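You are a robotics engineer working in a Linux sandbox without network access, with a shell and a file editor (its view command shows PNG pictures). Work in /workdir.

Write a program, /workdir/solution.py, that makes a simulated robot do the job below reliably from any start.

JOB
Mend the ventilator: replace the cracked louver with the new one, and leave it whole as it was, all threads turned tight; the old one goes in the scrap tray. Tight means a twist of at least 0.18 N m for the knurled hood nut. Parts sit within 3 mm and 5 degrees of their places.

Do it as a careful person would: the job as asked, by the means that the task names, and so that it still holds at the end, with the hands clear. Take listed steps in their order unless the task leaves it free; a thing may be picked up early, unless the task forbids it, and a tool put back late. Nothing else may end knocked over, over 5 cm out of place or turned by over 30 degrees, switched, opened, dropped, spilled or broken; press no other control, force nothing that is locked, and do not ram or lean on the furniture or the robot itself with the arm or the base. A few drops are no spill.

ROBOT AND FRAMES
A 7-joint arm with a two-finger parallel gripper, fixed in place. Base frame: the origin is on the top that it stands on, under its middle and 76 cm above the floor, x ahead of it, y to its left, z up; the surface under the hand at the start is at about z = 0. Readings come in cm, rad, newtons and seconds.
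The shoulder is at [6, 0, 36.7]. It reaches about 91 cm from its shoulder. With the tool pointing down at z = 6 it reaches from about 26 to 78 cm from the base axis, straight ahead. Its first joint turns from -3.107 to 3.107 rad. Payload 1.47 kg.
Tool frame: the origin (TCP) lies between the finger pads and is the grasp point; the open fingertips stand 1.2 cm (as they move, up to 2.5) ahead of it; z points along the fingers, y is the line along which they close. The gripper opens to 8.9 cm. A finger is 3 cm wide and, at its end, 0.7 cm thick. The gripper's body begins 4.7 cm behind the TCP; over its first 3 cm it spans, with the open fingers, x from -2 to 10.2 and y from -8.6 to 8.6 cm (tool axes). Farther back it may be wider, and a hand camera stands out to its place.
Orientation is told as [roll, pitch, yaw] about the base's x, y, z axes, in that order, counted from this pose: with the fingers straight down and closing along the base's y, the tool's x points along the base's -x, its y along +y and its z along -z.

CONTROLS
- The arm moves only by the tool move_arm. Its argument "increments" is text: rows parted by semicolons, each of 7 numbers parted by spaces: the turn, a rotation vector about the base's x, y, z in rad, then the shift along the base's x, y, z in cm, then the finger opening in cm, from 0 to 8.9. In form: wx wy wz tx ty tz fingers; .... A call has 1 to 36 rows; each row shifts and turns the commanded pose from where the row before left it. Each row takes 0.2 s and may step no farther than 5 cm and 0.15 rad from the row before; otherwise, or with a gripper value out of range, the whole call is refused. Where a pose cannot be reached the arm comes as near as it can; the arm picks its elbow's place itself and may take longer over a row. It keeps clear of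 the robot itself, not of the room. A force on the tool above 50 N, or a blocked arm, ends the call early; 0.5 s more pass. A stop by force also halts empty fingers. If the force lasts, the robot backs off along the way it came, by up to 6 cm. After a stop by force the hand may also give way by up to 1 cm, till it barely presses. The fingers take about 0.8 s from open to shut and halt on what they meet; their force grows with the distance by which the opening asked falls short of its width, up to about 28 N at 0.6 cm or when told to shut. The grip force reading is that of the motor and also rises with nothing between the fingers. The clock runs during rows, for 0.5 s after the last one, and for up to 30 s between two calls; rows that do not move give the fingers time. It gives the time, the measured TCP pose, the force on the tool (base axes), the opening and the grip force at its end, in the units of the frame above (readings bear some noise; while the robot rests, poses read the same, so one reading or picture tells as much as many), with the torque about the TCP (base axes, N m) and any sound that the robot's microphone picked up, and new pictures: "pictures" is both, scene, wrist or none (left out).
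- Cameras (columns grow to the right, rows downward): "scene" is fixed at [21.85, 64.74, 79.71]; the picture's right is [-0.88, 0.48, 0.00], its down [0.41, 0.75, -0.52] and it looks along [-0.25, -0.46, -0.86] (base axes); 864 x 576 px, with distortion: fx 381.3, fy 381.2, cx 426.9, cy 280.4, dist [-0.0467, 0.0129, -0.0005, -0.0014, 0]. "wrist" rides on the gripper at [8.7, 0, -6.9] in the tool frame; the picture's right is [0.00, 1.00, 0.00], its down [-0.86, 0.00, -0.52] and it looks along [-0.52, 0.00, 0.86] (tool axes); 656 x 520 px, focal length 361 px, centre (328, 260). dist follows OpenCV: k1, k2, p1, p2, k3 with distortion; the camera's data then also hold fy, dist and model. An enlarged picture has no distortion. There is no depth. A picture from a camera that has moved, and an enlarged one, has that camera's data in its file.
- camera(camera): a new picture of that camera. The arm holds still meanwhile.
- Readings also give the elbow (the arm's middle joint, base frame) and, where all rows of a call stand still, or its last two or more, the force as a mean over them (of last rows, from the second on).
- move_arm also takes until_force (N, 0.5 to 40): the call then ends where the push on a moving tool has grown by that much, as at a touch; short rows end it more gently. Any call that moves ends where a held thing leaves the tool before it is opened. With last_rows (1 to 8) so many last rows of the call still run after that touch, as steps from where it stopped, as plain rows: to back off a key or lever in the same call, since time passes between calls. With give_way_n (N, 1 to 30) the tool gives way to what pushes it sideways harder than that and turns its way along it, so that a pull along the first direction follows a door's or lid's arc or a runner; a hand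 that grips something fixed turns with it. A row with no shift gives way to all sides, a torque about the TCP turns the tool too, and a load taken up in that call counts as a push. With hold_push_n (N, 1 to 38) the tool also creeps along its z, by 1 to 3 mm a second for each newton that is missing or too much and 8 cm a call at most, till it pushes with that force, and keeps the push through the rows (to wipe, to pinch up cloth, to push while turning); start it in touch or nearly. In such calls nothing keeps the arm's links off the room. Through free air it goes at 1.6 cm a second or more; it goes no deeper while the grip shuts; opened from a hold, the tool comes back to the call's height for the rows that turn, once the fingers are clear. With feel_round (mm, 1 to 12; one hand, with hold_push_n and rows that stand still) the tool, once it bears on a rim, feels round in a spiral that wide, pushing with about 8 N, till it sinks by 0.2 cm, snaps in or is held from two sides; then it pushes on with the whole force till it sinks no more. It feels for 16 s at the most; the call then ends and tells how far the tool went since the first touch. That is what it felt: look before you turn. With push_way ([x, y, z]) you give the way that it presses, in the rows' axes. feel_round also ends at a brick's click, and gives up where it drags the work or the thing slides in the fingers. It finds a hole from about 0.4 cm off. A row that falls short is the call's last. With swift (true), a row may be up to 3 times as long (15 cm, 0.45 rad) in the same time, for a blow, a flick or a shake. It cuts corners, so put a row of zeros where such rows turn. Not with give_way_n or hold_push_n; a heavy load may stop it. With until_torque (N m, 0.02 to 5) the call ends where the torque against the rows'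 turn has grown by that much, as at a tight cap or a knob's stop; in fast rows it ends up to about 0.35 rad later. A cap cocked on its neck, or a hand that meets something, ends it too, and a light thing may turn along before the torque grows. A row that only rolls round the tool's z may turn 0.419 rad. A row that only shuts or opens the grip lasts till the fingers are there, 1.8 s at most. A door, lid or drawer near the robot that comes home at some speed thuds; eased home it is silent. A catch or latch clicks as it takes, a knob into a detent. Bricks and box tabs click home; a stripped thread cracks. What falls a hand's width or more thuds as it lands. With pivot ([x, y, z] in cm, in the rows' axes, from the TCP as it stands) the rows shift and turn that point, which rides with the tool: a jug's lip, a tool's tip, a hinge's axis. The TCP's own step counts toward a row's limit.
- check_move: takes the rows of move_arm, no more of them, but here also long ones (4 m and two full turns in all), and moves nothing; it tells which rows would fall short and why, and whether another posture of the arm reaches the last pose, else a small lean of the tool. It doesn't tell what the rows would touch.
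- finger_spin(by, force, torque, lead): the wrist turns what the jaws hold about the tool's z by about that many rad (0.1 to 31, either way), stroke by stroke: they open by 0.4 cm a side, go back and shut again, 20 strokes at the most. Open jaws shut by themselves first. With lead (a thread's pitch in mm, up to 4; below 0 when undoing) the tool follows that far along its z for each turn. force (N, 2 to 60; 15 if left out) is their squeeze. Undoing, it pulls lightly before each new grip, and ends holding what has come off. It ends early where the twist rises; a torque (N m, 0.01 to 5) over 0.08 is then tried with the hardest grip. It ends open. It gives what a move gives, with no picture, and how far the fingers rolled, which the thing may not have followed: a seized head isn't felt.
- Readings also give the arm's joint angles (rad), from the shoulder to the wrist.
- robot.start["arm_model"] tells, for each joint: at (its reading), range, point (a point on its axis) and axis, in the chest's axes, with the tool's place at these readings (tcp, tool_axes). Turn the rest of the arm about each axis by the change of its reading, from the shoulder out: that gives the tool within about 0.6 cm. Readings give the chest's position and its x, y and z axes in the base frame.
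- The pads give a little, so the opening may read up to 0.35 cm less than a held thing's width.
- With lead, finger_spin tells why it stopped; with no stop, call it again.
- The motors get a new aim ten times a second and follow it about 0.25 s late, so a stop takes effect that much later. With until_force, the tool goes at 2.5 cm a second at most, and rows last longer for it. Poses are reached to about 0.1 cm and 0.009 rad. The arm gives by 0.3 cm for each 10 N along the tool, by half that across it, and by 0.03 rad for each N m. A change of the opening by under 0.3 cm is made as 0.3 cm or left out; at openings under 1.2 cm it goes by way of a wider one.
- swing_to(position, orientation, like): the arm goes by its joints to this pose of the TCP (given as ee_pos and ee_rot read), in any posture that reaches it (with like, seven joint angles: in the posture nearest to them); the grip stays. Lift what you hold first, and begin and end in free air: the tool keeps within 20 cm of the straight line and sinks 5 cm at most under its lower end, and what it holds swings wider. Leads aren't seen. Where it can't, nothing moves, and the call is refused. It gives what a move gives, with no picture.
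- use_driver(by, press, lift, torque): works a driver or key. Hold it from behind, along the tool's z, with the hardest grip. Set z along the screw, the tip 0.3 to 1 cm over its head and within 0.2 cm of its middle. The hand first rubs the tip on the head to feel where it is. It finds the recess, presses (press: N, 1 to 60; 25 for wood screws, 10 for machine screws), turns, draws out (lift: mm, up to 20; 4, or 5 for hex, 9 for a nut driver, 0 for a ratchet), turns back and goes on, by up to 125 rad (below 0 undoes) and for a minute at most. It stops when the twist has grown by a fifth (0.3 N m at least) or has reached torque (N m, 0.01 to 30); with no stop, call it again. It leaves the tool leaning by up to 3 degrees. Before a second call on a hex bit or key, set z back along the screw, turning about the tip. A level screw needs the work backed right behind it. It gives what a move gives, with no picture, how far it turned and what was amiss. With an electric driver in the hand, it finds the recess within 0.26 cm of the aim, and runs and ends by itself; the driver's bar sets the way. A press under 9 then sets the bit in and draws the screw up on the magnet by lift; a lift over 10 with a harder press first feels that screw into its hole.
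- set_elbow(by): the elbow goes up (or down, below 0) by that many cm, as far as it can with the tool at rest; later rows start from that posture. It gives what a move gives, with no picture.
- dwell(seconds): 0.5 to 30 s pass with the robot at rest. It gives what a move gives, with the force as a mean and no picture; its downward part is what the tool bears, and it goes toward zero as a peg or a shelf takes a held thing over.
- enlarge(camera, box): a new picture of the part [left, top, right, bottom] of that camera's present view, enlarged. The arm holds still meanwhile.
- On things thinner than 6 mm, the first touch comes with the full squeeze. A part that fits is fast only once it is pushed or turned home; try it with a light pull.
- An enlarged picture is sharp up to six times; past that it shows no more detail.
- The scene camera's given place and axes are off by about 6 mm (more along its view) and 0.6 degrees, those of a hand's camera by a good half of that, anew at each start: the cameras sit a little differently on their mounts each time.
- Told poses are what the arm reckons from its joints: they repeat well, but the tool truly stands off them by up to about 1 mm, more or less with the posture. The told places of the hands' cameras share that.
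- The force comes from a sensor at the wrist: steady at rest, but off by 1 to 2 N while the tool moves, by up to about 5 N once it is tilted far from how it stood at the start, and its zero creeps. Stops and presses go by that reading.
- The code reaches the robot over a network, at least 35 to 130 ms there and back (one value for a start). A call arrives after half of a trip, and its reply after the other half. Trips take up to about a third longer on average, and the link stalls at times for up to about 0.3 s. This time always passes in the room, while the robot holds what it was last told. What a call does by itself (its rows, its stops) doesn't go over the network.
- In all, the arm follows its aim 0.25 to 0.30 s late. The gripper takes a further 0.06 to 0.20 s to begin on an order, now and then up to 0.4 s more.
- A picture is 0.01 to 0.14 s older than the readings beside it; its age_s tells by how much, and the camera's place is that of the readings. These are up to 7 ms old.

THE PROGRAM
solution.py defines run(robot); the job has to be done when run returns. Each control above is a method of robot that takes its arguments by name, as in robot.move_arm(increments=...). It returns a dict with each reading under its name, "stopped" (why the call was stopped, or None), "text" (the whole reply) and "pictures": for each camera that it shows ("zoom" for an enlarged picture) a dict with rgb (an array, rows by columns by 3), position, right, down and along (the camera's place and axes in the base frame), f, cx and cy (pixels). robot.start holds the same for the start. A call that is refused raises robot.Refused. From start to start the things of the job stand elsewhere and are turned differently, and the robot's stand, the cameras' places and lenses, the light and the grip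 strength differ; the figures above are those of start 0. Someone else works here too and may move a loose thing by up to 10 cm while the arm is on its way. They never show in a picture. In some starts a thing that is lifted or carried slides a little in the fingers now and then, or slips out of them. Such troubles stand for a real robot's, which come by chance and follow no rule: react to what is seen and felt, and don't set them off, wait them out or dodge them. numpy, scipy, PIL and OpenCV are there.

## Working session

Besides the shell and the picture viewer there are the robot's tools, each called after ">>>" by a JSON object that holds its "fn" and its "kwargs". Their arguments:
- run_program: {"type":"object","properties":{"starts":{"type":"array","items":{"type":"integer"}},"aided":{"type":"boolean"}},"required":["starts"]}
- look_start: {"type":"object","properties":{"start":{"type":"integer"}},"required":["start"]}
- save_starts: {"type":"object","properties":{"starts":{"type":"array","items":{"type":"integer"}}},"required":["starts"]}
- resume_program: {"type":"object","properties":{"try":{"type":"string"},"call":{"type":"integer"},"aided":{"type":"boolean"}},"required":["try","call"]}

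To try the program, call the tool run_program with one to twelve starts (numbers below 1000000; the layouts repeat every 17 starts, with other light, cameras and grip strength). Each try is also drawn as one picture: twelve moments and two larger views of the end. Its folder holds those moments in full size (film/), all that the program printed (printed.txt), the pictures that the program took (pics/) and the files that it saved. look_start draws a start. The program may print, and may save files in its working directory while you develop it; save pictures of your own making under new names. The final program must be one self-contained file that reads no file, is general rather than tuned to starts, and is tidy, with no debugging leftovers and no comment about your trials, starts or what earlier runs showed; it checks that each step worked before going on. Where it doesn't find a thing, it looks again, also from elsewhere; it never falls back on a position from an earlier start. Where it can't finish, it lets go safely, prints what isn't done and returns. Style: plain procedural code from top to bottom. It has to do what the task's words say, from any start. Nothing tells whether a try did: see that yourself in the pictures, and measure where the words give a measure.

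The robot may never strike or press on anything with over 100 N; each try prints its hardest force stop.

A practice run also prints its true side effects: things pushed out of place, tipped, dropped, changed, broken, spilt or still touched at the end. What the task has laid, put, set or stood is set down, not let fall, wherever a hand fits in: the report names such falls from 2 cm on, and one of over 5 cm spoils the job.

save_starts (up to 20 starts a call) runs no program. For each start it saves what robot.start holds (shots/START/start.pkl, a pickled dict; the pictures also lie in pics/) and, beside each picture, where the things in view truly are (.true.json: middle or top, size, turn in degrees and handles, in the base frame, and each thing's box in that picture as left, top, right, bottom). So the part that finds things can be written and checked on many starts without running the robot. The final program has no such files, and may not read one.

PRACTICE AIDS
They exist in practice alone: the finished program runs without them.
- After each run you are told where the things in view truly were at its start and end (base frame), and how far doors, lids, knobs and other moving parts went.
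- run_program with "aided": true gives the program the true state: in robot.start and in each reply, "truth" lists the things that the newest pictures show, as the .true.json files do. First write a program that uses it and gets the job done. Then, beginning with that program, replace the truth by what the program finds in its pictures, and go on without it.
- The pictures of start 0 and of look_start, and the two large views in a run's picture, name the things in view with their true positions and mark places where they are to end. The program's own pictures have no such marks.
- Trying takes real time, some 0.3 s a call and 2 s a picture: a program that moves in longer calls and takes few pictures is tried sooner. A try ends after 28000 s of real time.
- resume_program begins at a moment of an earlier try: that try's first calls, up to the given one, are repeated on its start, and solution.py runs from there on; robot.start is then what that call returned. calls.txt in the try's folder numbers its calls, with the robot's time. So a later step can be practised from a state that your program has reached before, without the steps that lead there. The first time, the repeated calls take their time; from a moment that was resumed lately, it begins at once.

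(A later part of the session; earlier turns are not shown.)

```bash
cd /workdir && ls && wc -l src/*.py && cat src/a_head.py src/b_vision.py
```

```text
dev
pics
runs
shots
solution.py
src
start0
  140 src/a_head.py
  259 src/b_vision.py
  108 src/c_find.py
  155 src/d_room.py
  161 src/e_move.py
  334 src/f_sight.py
  545 src/g_job.py
 1702 total
"""Mend the ventilator: nut and hood off, cracked louver into the scrap tray, new louver on,
hood on, nut on and tight.  Lengths are in cm, angles in rad, all in the base frame."""
import cv2
import numpy as np
from scipy import ndimage
from scipy.spatial import cKDTree
from scipy.spatial.transform import Rotation

UP = np.array([0.0, 0.0, 1.0])
DOWN = np.diag([-1.0, 1.0, -1.0])       # the tool's axes at yaw 0
SHOULDER = np.array([6.0, 0.0, 36.7])

# The parts are solids of revolution.  "shape" is the (radius, height) profile from the foot up,
# "creases" are circles that show as edges inside the outline, "rests" are the tilts at which a
# part can lie still, "width" is what the fingers grip at the height "waist", "grip" is the height
# of the TCP over the part's foot when they do, and "seat" is the foot's height on the ventilator.
LOUVER = dict(shape=[(0, 0), (2.7, 0), (2.7, 3.4), (0, 3.4)],
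              creases=[(2.7, 3.4), (0.52, 3.36), (2.7, 0), (0.52, 0.04)],
              rests=[0, np.pi / 2], width=5.4, grip=2.95, waist=1.7, seat=12.5)
PARTS = {
    'pole': dict(shape=[(0, 0), (7, 0), (7, 0.9), (6.7, 1.2), (2, 1.2), (1.7, 3.5), (1.3, 3.5),
                        (1.3, 11.6), (4, 11.6), (5.1, 12.25), (5.8, 12.25), (5.8, 12.5), (0.4, 12.5),
                        (0.4, 19.6), (0.3, 19.7), (0, 19.7)],
                 creases=[], colour='black'),
    'new louver': dict(LOUVER, colour='white'),
    'cracked louver': dict(LOUVER, colour='ochre'),
    'hood': dict(shape=[(0, 0), (4.5, 0), (4.32, 0.55), (3.2, 1.4), (1.6, 1.8), (1.6, 3.2), (0, 3.2)],
                 creases=[(1.6, 3.2), (0.52, 3.16)], colour='white',
                 rests=[0, 2.37, np.pi], width=3.2, grip=4.35, waist=2.5, seat=15.3),
    'nut': dict(shape=[(0, 0), (1, 0), (1, 0.6), (1.6, 0.6), (1.66, 0.85), (1.66, 1.9), (1.49, 2.3), (0, 2.3)],
                creases=[(1.49, 2.3), (0.42, 0.02)], colour='black',
                rests=[0, np.pi / 4, np.pi / 2, np.pi], width=3.35, grip=2.8, waist=1.35, seat=18.5),
}
ASSEMBLY = ['cracked louver', 'hood', 'nut']
TRAY = np.array([12.0, 10.0, 2.8])
TRAY_FLOOR = 0.4
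PLATE = 12.5
ROD_TOP = 19.7
NUT_LOOSE = 19.2                        # the nut's foot where it rests on the start of the thread
LEAD = 0.125 / (2 * np.pi)              # the thread's rise for each rad
SWING = 2.3                             # the last joint turns from -SWING to SWING in a stroke
TIGHT = 0.3                             # N m; well over the 0.18 asked
GIVE = 0.03                             # how far the arm gives along the tool for each N
PITCHES = np.linspace(-0.45, 0.9, 10)   # how the tool can lean near the table, camera down to up
TWISTS = np.linspace(-2.4, 2.4, 25)     # where the last joint can stand

S = {}                                  # what the program knows while it runs


# ---------------------------------------------------------------- geometry

def wrap(angle):
    return (angle + np.pi) % (2 * np.pi) - np.pi


def unit(v):
    return v / (np.linalg.norm(v, axis=-1, keepdims=True) + 1e-12)


def at(p, z):
    return np.array([p[0], p[1], z], float)


def apart(p, q):
    return float(np.hypot(p[0] - q[0], p[1] - q[1]))


def heading(angle):
    return np.array([np.cos(angle), np.sin(angle), 0.0])


def bearing(p, origin=SHOULDER):
    return np.arctan2(p[1] - origin[1], p[0] - origin[0])


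def turn_by(vector):
    return Rotation.from_rotvec(vector).as_matrix()


def turn_between(a, b):
    return Rotation.from_matrix(b @ a.T).as_rotvec()


def upright(yaw):
    return turn_by(UP * yaw) @ DOWN


def yaw_of(axes):
    return np.arctan2(-axes[0, 1], axes[1, 1])


def twist_of(position, axes):
    """About where the arm's last joint stands in this pose."""
    return wrap(np.pi + bearing(position) - yaw_of(axes))


def twisted(position, twist, pitch=0.0):
    """The tool's axes with the last joint at about this twist; a pitch raises the camera."""
    return upright(np.pi + bearing(position) - twist) @ turn_by([0.0, pitch, 0.0])


def frame(axis):
    """Axes whose z is the given direction."""
    x = unit(np.cross([0.0, 1.0, 0.0] if abs(axis[2]) > 0.75 else UP, axis))
    return np.column_stack([x, np.cross(axis, x), axis])


def lean(axis):
    return float(np.arccos(np.clip(axis[2], -1, 1)))


def height(name):
    return PARTS[name]['shape'][-1][1]


def radius(name):
    return max(r for r, _ in PARTS[name]['shape'])


def spread_for(name):
    return PARTS[name]['width'] + 2.6


def tip_reach(opening):
    """How far the fingertips stand ahead of the TCP."""
    return np.sqrt(5.5 ** 2 - (opening / 2 - 0.9) ** 2) - 3.0


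def inside(points, solid, margin=0.0):
    """Which points lie in a solid, given as (name, foot, axis), grown by the margin."""
    name, foot, axis = solid
    r, z = np.array(PARTS[name]['shape'][1:-1], float).T
    d = points - foot
    h = d @ axis
    across = np.sqrt(np.maximum((d * d).sum(-1) - h * h, 0))
    z = z + 1e-6 * np.arange(len(z))
    limit = np.max([np.interp(h + s, z, r) for s in np.linspace(-1, 1, 5) * max(margin, 0)], 0)
    return (h > -margin) & (h < z[-1] + margin) & (across < limit + margin)


def in_tray(points, margin=0.0):
    """Which points lie over the tray's floor, by the margin inside its walls."""
    if not S['tray']:
        return np.zeros(points.shape[:-1], bool)
    centre, yaw = S['tray']
    return np.all(np.abs((points - centre) @ turn_by(UP * yaw))[..., :2] < TRAY[:2] / 2 - margin, -1)


# ---------------------------------------------------------------- pictures

def camera_of(picture):
    axes = np.column_stack([picture[k] for k in ('right', 'down', 'along')])
    return np.array(picture['position'], float), Rotation.from_matrix(axes).as_matrix()


def make_view(camera):
    """The newest picture of a camera, with its colour maps and the hand as it stood."""
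    picture, wrist = S['reading']['pictures'][camera], camera == 'wrist'
    rgb = cv2.GaussianBlur(np.asarray(picture['rgb'], np.float32), (0, 0), 0.8)
    red, green, blue = cv2.split(cv2.GaussianBlur(rgb, (0, 0), 0.8))
    blueness = (blue - red) / (blue + red + 20)
    warmth = (red - green) / (red + green + 20)
    value = np.maximum(np.maximum(red, green), blue)

    def ramp(x, low, high):
        return np.clip((x - low) / (high - low), 0, 1)

    grey = ramp(np.abs(blueness), 0.2, 0.1)
    colours = {
        'table': ramp(blueness, 0.12, 0.22) * ramp(warmth, 0.0, -0.02) * ramp(blue - red, 14, 26),
        'white': ramp(np.abs(blueness), 0.14, 0.05) * ramp(value, 90, 190),
        'pale': ramp(np.abs(blueness), 0.16, 0.08) * ramp(value, 55, 105),
        'black': np.maximum(grey, ramp(value, 50, 30)) * ramp(value, 150, 100),
        'red': ramp(warmth, 0.1, 0.2) * ramp(green - blue, 30, 15),
        'ochre': ramp((green - blue) / (green + blue + 20), 0.04, 0.12) * ramp(warmth, 0.22, 0.16),
    }
    return dict(rgb=rgb, colours=colours, wrist=wrist, camera=camera_of(picture),
                f=np.array([picture['f'], picture.get('fy', picture['f'])], float),
                centre=np.array([picture['cx'], picture['cy']], float), dist=picture.get('dist'),
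                tcp=S['tcp'], tool=S['tool'], opening=S['reading']['opening'],
                held=held_solid() if wrist and S['held'] else None)


def eye(view, mount=None):
    """Place and axes of the camera.  The mount holds the hand camera's errors: a shift and a turn
    on the gripper, and a tilt of the whole hand against its told pose."""
    if not view['wrist']:
        return view['camera']
    mount = S['mount'] if mount is None else mount
    position, axes = S['hand camera']
    tool = turn_by(at(mount[6:], 0)) @ view['tool']
    return view['tcp'] + tool @ (position + mount[:3]), tool @ axes @ turn_by(mount[3:6])


def project(view, points, mount=None):
    position, axes = eye(view, mount)
    d = (points - position) @ axes
    xy = d[..., :2] / np.maximum(d[..., 2:], 1e-3)
    xy = np.clip(xy, -3, 3)
    if view['dist'] is not None:
        k1, k2, p1, p2, k3 = view['dist']
        x, y = xy[..., 0], xy[..., 1]
        q = np.minimum(x * x + y * y, 2.5)
        s = 1 + q * (k1 + q * (k2 + q * k3))
        xy = np.stack([x * s + 2 * p1 * x * y + p2 * (q + 2 * x * x),
                       y * s + 2 * p2 * x * y + p1 * (q + 2 * y * y)], -1)
    return xy * view['f'] + view['centre'] - 0.5


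def sample(image, pixels):
    shape = pixels.shape[:-1]
    flat = pixels.reshape(-1, 2).astype(np.float32)
    flat = np.concatenate([flat, np.zeros((-len(flat) % 1024, 2), np.float32)]).reshape(-1, 1024, 2)
    values = cv2.remap(image, flat[..., 0], flat[..., 1], cv2.INTER_LINEAR)
    return values.reshape(-1, *image.shape[2:])[:int(np.prod(shape))].reshape(shape + image.shape[2:])


def in_picture(view, pixels, border=2):
    size = np.array(view['rgb'].shape[1::-1])
    return np.all((pixels > border) & (pixels < size - 1 - border), -1)


def in_fingers(view, points):
    x, y, z = np.moveaxis((points - view['tcp']) @ view['tool'], -1, 0)
    back = tip_reach(view['opening']) + 0.15 - z
    out = np.abs(y) - view['opening'] / 2
    return (back > 0) & (back < 8) & (np.abs(x) < 1.7) & (out > -0.08) \
        & (out < 0.95 + np.clip(back - 0.8, 0, 3.5))


def past_tray(view, points):
    """Which points the camera sees over the tray's walls."""
    way = eye(view)[0] - points
    at_rim = points + way * np.maximum(TRAY[2] - points[:, 2:], 0) / np.maximum(way[:, 2:], 1)
    return in_tray(points, 0.2) == in_tray(at_rim, 0.2)


def visible(view, points, solids):
    """Which points the camera sees past the solids, the tray's walls and the fingers."""
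    position = eye(view)[0]
    way = unit(position - points)[:, None]
    seen = in_picture(view, project(view, points), 4) & past_tray(view, points)
    for solid in solids:
        middle = solid[1] + solid[2] * height(solid[0]) / 2
        size = np.hypot(radius(solid[0]), height(solid[0]) / 2)
        steps = ((middle - points) * way[:, 0]).sum(-1)[:, None] + np.arange(-size, size, 0.2)
        hits = inside(points[:, None] + way * steps[..., None], solid, -0.04)
        seen &= ~(hits & (steps > 0.15)).any(1)
    if view['wrist']:
        steps = np.arange(4, 16, 0.2)[:, None]
        near = np.linalg.norm(position - points, axis=1)[:, None] > steps.T
        seen &= ~(in_fingers(view, position - way * steps) & near).any(1)
    return seen


def edges_of(view, solid, others):
    """Visible edge points of a solid in its own axes, with their normals in the picture
    and a flag for those on the outline."""
    name, foot, axis = solid
    axes = frame(axis)
    camera = (eye(view)[0] - foot) @ axes
    shape = np.array(PARTS[name]['shape'], float)
    slopes = np.diff(shape, axis=0)
    normals = unit(np.column_stack([slopes[:, 1], -slopes[:, 0]]))
    points, tangents, outline = [], [], []

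    def circle(r, z):
        a = np.linspace(0, 2 * np.pi, int(24 + 12 * r), endpoint=False)
        out = np.column_stack([np.cos(a), np.sin(a), 0 * a])
        return out, out * r + UP * z

    def facing(normal, out, p):
        return ((out * normal[0] + UP * normal[1]) * (camera - p)).sum(1) > 0

    def add(p, tangent, flag):
        points.append(p)
        tangents.append(tangent)
        outline.append(np.full(len(p), flag))

    for i in range(1, len(shape) - 1):
        if slopes[i - 1, 0] * slopes[i, 1] > slopes[i - 1, 1] * slopes[i, 0]:
            out, p = circle(*shape[i])
            before, after = facing(normals[i - 1], out, p), facing(normals[i], out, p)
            add(p[before != after], np.cross(UP, out[before != after]), True)
            if tuple(shape[i]) in PARTS[name]['creases']:
                add(p[before & after], np.cross(UP, out[before & after]), False)
    for r, z in PARTS[name]['creases']:
        if r < 1 and (camera[2] - z) * (z - height(name) / 2) > 0:
            out, p = circle(r, z)
            add(p, np.cross(UP, out), False)
    for (r, z), slope, normal in zip(shape, slopes, normals):
        cosine = (r - (camera[2] - z) * normal[1] / max(normal[0], 1e-6)) / np.hypot(*camera[:2])
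        if abs(cosine) < 1 and slope[1] > 0.5:
            for side in (-1, 1):
                out = heading(np.arctan2(camera[1], camera[0]) + side * np.arccos(cosine))
                along = out * slope[0] + UP * slope[1]
                t = np.linspace(0.1, 0.9, int(2 + 2.5 * slope[1]))[:, None]
                add(out * r + UP * z + t * along, unit(along) + 0 * t, True)
    points, tangents, outline = map(np.concatenate, (points, tangents, outline))
    world = foot + points @ axes.T
    keep = visible(view, world, [solid] + others)
    world = world[keep]
    step = unit(project(view, world + 0.01 * tangents[keep] @ axes.T) - project(view, world))
    return points[keep], step[:, ::-1] * [1, -1], outline[keep]


def contrast(view, pixels, normals, offsets):
    """Strength of the colour step across each edge point, at offsets along its normal."""
    line = pixels[:, None] + normals[:, None] * offsets[:, None]
    step = sample(view['rgb'], line + normals[:, None]) - sample(view['rgb'], line - normals[:, None])
    return np.linalg.norm(step, axis=-1) * in_picture(view, line)


def nearest_edges(view, pixels, normals, reach):
    """Offset of the picture's edge from each point, and how far it can be trusted."""
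    offsets = np.linspace(-reach - 1, reach + 1, 41)
    strength = contrast(view, pixels, normals, offsets)
    peaks = (strength[:, 1:-1] >= strength[:, :-2]) & (strength[:, 1:-1] > strength[:, 2:])
    merit = peaks * np.sqrt(strength[:, 1:-1]) * np.exp(-(offsets[1:-1] / (reach + 1)) ** 2)
    best = merit.argmax(1) + 1
    rows = np.arange(len(best))
    left, peak, right = (strength[rows, best + k] for k in (-1, 0, 1))
    shift = np.clip(0.5 * (left - right) / np.minimum(left + right - 2 * peak, -1e-6), -1, 1)
    trust = peaks[rows, best - 1] * np.clip((peak - 4) / 16, 0, 1)
    return offsets[best] + shift * (offsets[1] - offsets[0]), trust


def model_edges(view, solids, others, gap):
    """Edge points of each solid; creases within gap pixels of an outline are left out."""
    edges = [edges_of(view, s, solids[:k] + solids[k + 1:] + list(others)) for k, s in enumerate(solids)]
    pixels = [project(view, s[1] + e[0] @ frame(s[2]).T) for s, e in zip(solids, edges)]
    outline = np.concatenate([p[e[2]] for p, e in zip(pixels, edges)] + [np.full((1, 2), -1e3)])
    tree = cKDTree(outline)
    keep = [e[2] | (tree.query(p)[0] > gap) for p, e in zip(pixels, edges)]
    return [(k, e[0][m], e[1][m], p[m]) for k, (e, p, m) in enumerate(zip(edges, pixels, keep)) if m.any()]


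def fit(views, model, start, spread, reaches, others=(), calibrate=False):
    """Fits model(numbers), a list of solids, to the edges in the views.  With calibrate the
    last eight numbers are the camera's mount.  Gives the numbers and the share of the edges
    that were found in place."""
    start, spread = np.array(start, float), np.array(spread, float)
    numbers = start.copy()

    def errors(x):
        rows, solids = [], model(x)
        for view, k, points, normals, target in matches:
            _, foot, axis = solids[k]
            pixels = project(view, foot + points @ frame(axis).T, x[-8:] if calibrate else None)
            rows.append(((pixels - target) * normals).sum(1))
        return np.concatenate(rows)

    for reach in reaches:
        matches, trust = [], []
        for view in views:
            for k, points, normals, pixels in model_edges(view, model(numbers), others, reach + 4):
                offset, weight = nearest_edges(view, pixels, normals, reach)
                matches.append((view, k, points, normals, pixels + normals * offset[:, None]))
                trust.append(weight)
        if sum(map(len, trust)) < 15:
            return numbers, 0.0
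        trust = np.concatenate(trust)
        error = errors(numbers)
        slope = np.column_stack([(errors(numbers + d) - error) / 0.01 for d in np.diag(0.01 * spread)])
        step = np.zeros(len(numbers))
        for scale in np.array([2, 1, 0.5, 0.25, 0.25, 0.25]) * reach:
            weight = trust / (1 + ((error + slope @ step) / scale) ** 2) ** 2
            step = -np.linalg.solve((slope.T * weight) @ slope + np.eye(len(step)),
                                    (slope.T * weight) @ error + (numbers - start) / spread)
        numbers = numbers + step * spread
        if calibrate:
            S['mount'] = numbers[-8:]
    return numbers, float(np.mean(trust * (np.abs(errors(numbers)) < 0.4 * reaches[-1] + 0.3)))


def best_shift(views, solids, span, others=()):
    """The level shift of the solids, up to span, that lays their edges best on the pictures',
    and how well it does."""
    line = np.linspace(-span, span, 2 * int(span / 0.15) + 1)
    shifts = np.stack(np.meshgrid(line, line, [0.0]), -1).reshape(-1, 3)
    score, count = np.zeros(len(shifts)), 10
    for view in views:
        for k, points, normals, _ in model_edges(view, solids, others, 5):
            pixels = project(view, solids[k][1] + points[::2] @ frame(solids[k][2]).T + shifts[:, None])
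            across = 1.5 * normals[::2]
            step = sample(view['rgb'], pixels + across) - sample(view['rgb'], pixels - across)
            step = np.linalg.norm(step, axis=-1) * in_picture(view, pixels)
            score += (step / (step + 30)).sum(1)
            count += step.shape[1]
    return shifts[score.argmax()], score.max() / count


def stack(centre, names, play=(0, 0)):
    """The pole at centre with the named parts on it; all but the nut have play on the rod."""
    return [('pole', at(centre, 0), UP)] + \
        [(n, at(centre, S['nut foot']) if n == 'nut' else at(centre, 0) + at(play, PARTS[n]['seat']), UP)
         for n in names]
```

```bash
cd /workdir && cat src/c_find.py src/d_room.py
```

```text
# ---------------------------------------------------------------- finding things

CELL = 0.5
FLOOR = np.stack(np.meshgrid(np.arange(-70, 88, CELL), np.arange(-82, 82, CELL), [0.0],
                             indexing='ij'), -1)[:, :, 0]
VOXEL = 1.5
ROOM = np.stack(np.meshgrid(np.arange(-75, 96, VOXEL), np.arange(-90, 90, VOXEL),
                            np.arange(2.5, 28, VOXEL), indexing='ij'), -1)


def fill_hull(mask, pixels, value=1):
    hull = cv2.convexHull(np.round(np.clip(pixels, -3000, 3000) * 8).astype(np.int32))
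    return cv2.fillConvexPoly(mask, hull, value, shift=3)


def past_fingers(view):
    """The part of the picture that the hand leaves open."""
    if 'open' not in view:
        view['open'] = np.ones(view['rgb'].shape[:2], np.float32)
        tip, half = tip_reach(view['opening']), view['opening'] / 2
        for side in (-1, 1) if view['wrist'] else ():
            corners = [(x, side * (half + y), z) for x in (-1.8, 1.8) for y, z in
                       ((-0.2, tip + 0.2), (1, tip + 0.2), (-0.2, tip - 3.5), (-2, -5), (4.5, -3))]
            fill_hull(view['open'], project(view, view['tcp'] + np.array(corners) @ view['tool'].T), 0)
        if view['held']:
            fill_hull(view['open'], project(view, surface(view['held'])), 0)
            view['open'] = cv2.erode(view['open'], np.ones((9, 9), np.uint8))
    return view['open']


def ring_mean(view, colour, z, inner, outer):
    """For each cell of the table, the share of a colour in a ring round it at height z."""
    pixels = project(view, FLOOR + UP * z)
    shown = sample(past_fingers(view), pixels) * ((FLOOR - eye(view)[0]) @ eye(view)[1][:, 2] > 5)
    line = np.arange(-int(outer / CELL), int(outer / CELL) + 1) * CELL
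    distance = np.hypot(line[:, None], line)
    ring = ((distance >= inner) & (distance <= outer)).astype(np.float32)
    cover = cv2.filter2D(shown.astype(np.float32), -1, ring / ring.sum())
    share = cv2.filter2D((sample(view['colours'][colour], pixels) * shown).astype(np.float32),
                         -1, ring / ring.sum())
    return np.where(cover > 0.45, share / np.maximum(cover, 0.45), np.nan)


def rings_for(name, level):
    """Weighted rings (weight, colour, height, inner and outer radius) that mark a thing."""
    if name == 'ventilator':
        return [(0.5, 'black', 1, 0, 6.5), (-0.5, 'black', 0.5, 8, 9.5), (0.9, 'white', 15.8, 0, 4.2),
                (-0.9, 'white', 15.3, 5, 6.5), (0.3, 'black', 20.3, 0, 1.4)]
    if name == 'pole':
        return [(1.2, 'black', 1, 0, 6.5), (-1, 'black', 0.5, 8, 9.5), (-0.6, 'black', 12.4, 2, 5.5)]
    if name == 'tray':
        return [(1, 'red', 1.4, 0, 5), (-1, 'red', 1.4, 9, 11)]
    colour, r = PARTS[name]['colour'], radius(name)
    z = level + (0.8 if name == 'hood' else 0.7 * height(name))
    return [(1, colour, z, 0, 0.85 * r), (-1, colour, z, 1.3 * r, 1.3 * r + 1.5),
            (0.15, 'table', z, 1.3 * r, 1.3 * r + 1.5)]


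def candidates(views, name, near=None, within=0.0, level=0.0, count=4):
    """The likeliest places of a thing, best first, as (score, place).  A loose part can only be on
    the open table, in the tray or on the pole, which rules out pictures of it on a leaflet."""
    scores = np.array([sum(w * ring_mean(v, *ring) for w, *ring in rings_for(name, level)) for v in views])
    shown = ~np.isnan(scores)
    scores = np.where(shown, np.maximum(scores, 0), 0)
    score = 0.5 * scores.max(0) + 0.5 * scores.sum(0) / (shown.sum(0) + 0.3)
    reach = np.linalg.norm((FLOOR - SHOULDER)[..., :2], axis=-1)
    score[(reach < 15) | (reach > 80)] = 0
    if name in PARTS and name != 'pole':
        by_bare = ndimage.distance_transform_edt(~S['bare']) * CELL < radius(name) + 1.5
        score[~(by_bare | in_tray(FLOOR) | (np.linalg.norm(FLOOR - S['pole'], axis=-1) < 8))] = 0
    if near is not None:
        score[np.linalg.norm((FLOOR - near)[..., :2], axis=-1) > within] = 0
    found = []
    while len(found) < count and score.max() > 0.25:
        place = FLOOR.reshape(-1, 3)[score.argmax()]
        found.append((float(score.max()), place))
        score[np.linalg.norm(FLOOR - place, axis=-1) < 4] = 0
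    return found


def tray_corners(centre, yaw):
    corners = np.array([(x, y, z) for x in (-0.5, 0.5) for y in (-0.5, 0.5) for z in (0, 1)]) * TRAY
    return centre + corners @ turn_by(UP * yaw).T


def fit_tray(view, guess):
    """Centre and yaw of the tray near the guess, and how well its box covers the red."""
    line = np.arange(-13, 13, 0.2)
    patch = at(guess, 1.4) + np.stack(np.meshgrid(line, line, [0.0]), -1)[:, :, 0]
    pixels = project(view, patch)
    shown = sample(past_fingers(view), pixels) > 0.5
    labels, count = ndimage.label((sample(view['colours']['red'], pixels) > 0.5) & shown)
    if not count:
        return guess, 0.0, 0.0
    red = labels == np.bincount(labels[labels > 0]).argmax()
    red = fill_hull(np.zeros(red.shape, np.uint8), np.argwhere(red)[:, ::-1]) > 0
    position = eye(view)[0]

    def overlap(x):
        ray = tray_corners(at(x, 0), x[2] / 7) - position
        spots = position + ray * (1.4 - position[2]) / ray[:, 2:]
        box = fill_hull(np.zeros(red.shape, np.uint8), (spots - patch[0, 0])[:, :2] / 0.2) > 0
        return (box & red & shown).sum() / ((box | red) & shown).sum()

    best = max((np.array([*patch[red].mean(0)[:2], 7 * a]) for a in np.arange(0, np.pi, 0.08)), key=overlap)
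    for size in (1, 1, 0.5, 0.5, 0.25, 0.25, 0.1, 0.1):
        best = max([best] + [best + size * d for d in np.vstack([np.eye(3), -np.eye(3)])], key=overlap)
    return at(best, 0), best[2] / 7, overlap(best) * min(1, red.sum() * 0.04 / (0.7 * TRAY[0] * TRAY[1]))
# ---------------------------------------------------------------- free room

def carve(view):
    """Marks as free all the room through which this picture shows the bare table."""
    table = cv2.morphologyEx((view['colours']['table'] > 0.5).astype(np.uint8), cv2.MORPH_OPEN,
                             np.ones((5, 5), np.uint8))
    labels, count = ndimage.label(table * past_fingers(view))
    if not count:
        return
    areas = np.bincount(labels.ravel())
    areas[0] = 0
    table = cv2.erode((areas > 0.15 * areas.max())[labels].astype(np.float32), np.ones((5, 5), np.uint8))
    position, axes = eye(view)
    S['free'] |= (sample(table, project(view, ROOM)) > 0.9) & ((ROOM - position) @ axes[:, 2] > 5)
    steep = np.linalg.norm((FLOOR - position)[..., :2], axis=-1) < 1.5 * position[2]
    S['bare'] |= (sample(table, project(view, FLOOR)) > 0.9) & steep & ((FLOOR - position) @ axes[:, 2] > 5)
    S['clutter'] = None


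def looks_bare(view, patch):
    """Whether the picture shows no thing on these cells of the table.  A thing has sharp edges,
    which the shadow of the hand has not."""
    step = np.linalg.norm(cv2.morphologyEx(view['rgb'], cv2.MORPH_GRADIENT, np.ones((3, 3), np.uint8)), axis=-1)
    edges = (step > 25) * (cv2.erode(view['colours']['table'], np.ones((7, 7), np.uint8)) < 0.3) * past_fingers(view)
    edges = cv2.dilate(edges.astype(np.float32), np.ones((9, 9), np.uint8))
    return sample(edges, project(view, FLOOR[patch])).sum() * CELL ** 2 < 2


def account_for(place, size):
    """Takes the room round a known thing out of the clutter."""
    S['free'][np.linalg.norm((ROOM[:, :, 0] - place)[..., :2], axis=-1) < size] = True
    S['clutter'] = None


def look_up(grid, values, points):
    """The values of a grid at the points."""
    first, last = grid.reshape(-1, 3)[[0, -1], :values.ndim]
    index = (points[..., :values.ndim] - first) / (last - first) * (np.array(values.shape) - 1)
    return ndimage.map_coordinates(values, np.moveaxis(index, -1, 0), order=1, mode='nearest')


def from_clutter(points):
    """Distance from what may stand on the table beside the things of the job."""
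    if S['clutter'] is None:
        layer = look_up(FLOOR, ndimage.minimum_filter(S['bare'], 3).astype(float), ROOM[:, :, 0]) < 0.5
        taken = np.zeros(S['free'].shape, bool)
        for k in range(taken.shape[2]):
            layer = taken[:, :, k] = (ndimage.binary_dilation(layer) if k % 2 else layer) & ~S['free'][:, :, k]
        S['clutter'] = ndimage.distance_transform_edt(~taken) * VOXEL - VOXEL / 2
    above = np.maximum(points[..., 2] - ROOM[0, 0, -1, 2], 0)
    return np.hypot(np.maximum(look_up(ROOM, S['clutter'], points), 0), above)


def surface(solid):
    """Points all over a solid."""
    shape = np.array(PARTS[solid[0]]['shape'], float)
    rings = np.concatenate([np.linspace(a, b, int(2 + np.linalg.norm(b - a) / 0.8))
                            for a, b in zip(shape, shape[1:])])
    points = [r * heading(a) + z * UP for r, z in rings for a in np.linspace(0, 2 * np.pi, int(4 + 8 * r))]
    return solid[1] + np.array(points) @ frame(solid[2]).T


def scenery(skip=None):
    """The solids of the job as last seen, but for the named part."""
    solids = stack(S['pole'], S['on']) + list(S['loose'].values())
    return [s for s in solids if s[0] != skip]


def obstacles(solids):
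    """The solids and the tray's rim as a tree of points."""
    points = [surface(s) for s in solids] + [np.full((1, 3), 1e3)]
    if S['tray']:
        rim = tray_corners(*S['tray'])[[1, 3, 7, 5, 1]]
        points += [np.linspace(a, b, 20) - UP * z for a, b in zip(rim, rim[1:]) for z in (0, 1)]
    return cKDTree(np.concatenate(points))


def wrist_point(position, axes):
    """Where the forearm ends."""
    back = position - 24.7 * axes[:, 2]
    return back + 7.6 * unit(SHOULDER - back - axes[:, 2] * ((SHOULDER - back) @ axes[:, 2]))


def stretch(position, axes):
    """By how much a pose lies beyond the arm's reach."""
    return np.linalg.norm(wrist_point(position, axes) - SHOULDER) - 64.0


def cramped(position, axes):
    """Whether a pose folds the arm up against its shoulder."""
    return (wrist_point(position, axes) - SHOULDER) @ heading(bearing(position)) < 16.0


def hand_balls(position, axes, opening):
    """Centres and radii of balls that fill the fingers, the hand, its camera and the forearm."""
    tip, half = tip_reach(opening), opening / 2
    balls = [(0, 0, -7.5, 2.8), (0, 0, -12.5, 5.5), (0, 0, -17.5, 5), (0, 0, -23, 5),
             (4.5, 0, -7.5, 2.4), (8.2, 0, -7.4, 2.4)]
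    for side in (-1, 1):
        balls += [(x, side * (half + 0.35), tip - 0.45, 0.5) for x in (-1.1, 0, 1.1)]
        balls += [(x, side * (half + 0.6), tip - 2.2, 0.8) for x in (-0.8, 0.8)]
        balls += [(0, side * (half + 1.3), tip - 4.8, 1.7), (0, side * (half + 2), -6, 2.2)]
    balls = np.array(balls)
    wrist = wrist_point(position, axes)
    span = np.linalg.norm(SHOULDER - wrist)
    along = unit(SHOULDER - wrist)
    bend = np.arccos(np.clip((35.1 ** 2 + span ** 2 - 29.8 ** 2) / (2 * 35.1 * span), -1, 1))
    forearm = along * np.cos(bend) + unit(UP - along * along[2]) * np.sin(bend)
    arm = wrist + np.arange(0, 35, 5)[:, None] * forearm
    return np.vstack([position + balls[:, :3] @ axes.T, arm]), np.append(balls[:, 3], [6.0] * len(arm))


def gaps(poses, opening, tree):
    """The least room that the hand has in these poses: to the things of the job, and to the clutter."""
    centres, radii = map(np.concatenate, zip(*[hand_balls(*pose, opening) for pose in poses]))
    return (tree.query(centres)[0] - radii).min(), (from_clutter(centres) - radii).min()


def way_in(position, axes):
    """Poses that the hand passes on its way down to a pose."""
    back = position - 5 * axes[:, 2]
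    return [(position - d * axes[:, 2], axes) for d in (0, 2.5)] + [(back + UP * z, axes) for z in (0, 4, 8, 13)]


def roomiest(options, opening, solids):
    """Of the options (penalty, position, axes), those that the hand fits into, best first."""
    tree = obstacles(solids)
    rated = []
    for penalty, position, axes in options:
        twist = twist_of(position, axes)
        if abs(twist) < 2.45 and stretch(position, axes) < 0 and not cramped(position, axes):
            known, unknown = gaps(way_in(position, axes), opening, tree)
            merit = 2 * min(known, 2) + min(unknown, 2) + 0.3 * min(unknown, 6) - penalty
            if known > 0.15:
                rated.append((merit - 0.1 * abs(twist - twist_of(*S['aim'])) - 0.15 * abs(twist), position, axes))
    return sorted(rated, key=lambda option: -option[0])


def parking_places(name):
    """Bare places near the pole for a part to wait at, as (penalty, place).  An upright hand must
    have room to take it from there."""
    places = FLOOR[::4, ::4].reshape(-1, 3)
    bare = (ndimage.distance_transform_edt(S['bare']) * CELL)[::4, ::4].ravel() - radius(name)
    reach = np.linalg.norm((places - SHOULDER)[:, :2], axis=1)
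    from_pole = np.linalg.norm(places - S['pole'], axis=1)
    from_others = obstacles(scenery(name)).query(places)[0] - radius(name)
    penalty = 0.5 * np.maximum(7 - bare, 0) + 3 * np.maximum(2 - bare, 0) + np.maximum(8 - from_others, 0) \
        + 0.15 * np.abs(from_pole - 19) + 0.3 * np.maximum(np.abs(reach - 46) - 9, 0) \
        + 0.3 * np.maximum(13 - from_clutter(places + UP * 12), 0)
    found = []
    for _ in range(12):
        place = places[penalty.argmin()]
        options = [(penalty.min(), at(place, PARTS[name]['grip']), twisted(place, t)) for t in TWISTS[2::5]]
        found += [(-merit, place) for merit, *_ in roomiest(options, spread_for(name), scenery(name))[:1]]
        penalty[np.linalg.norm(places - place, axis=1) < 5] = np.inf
    return found
```

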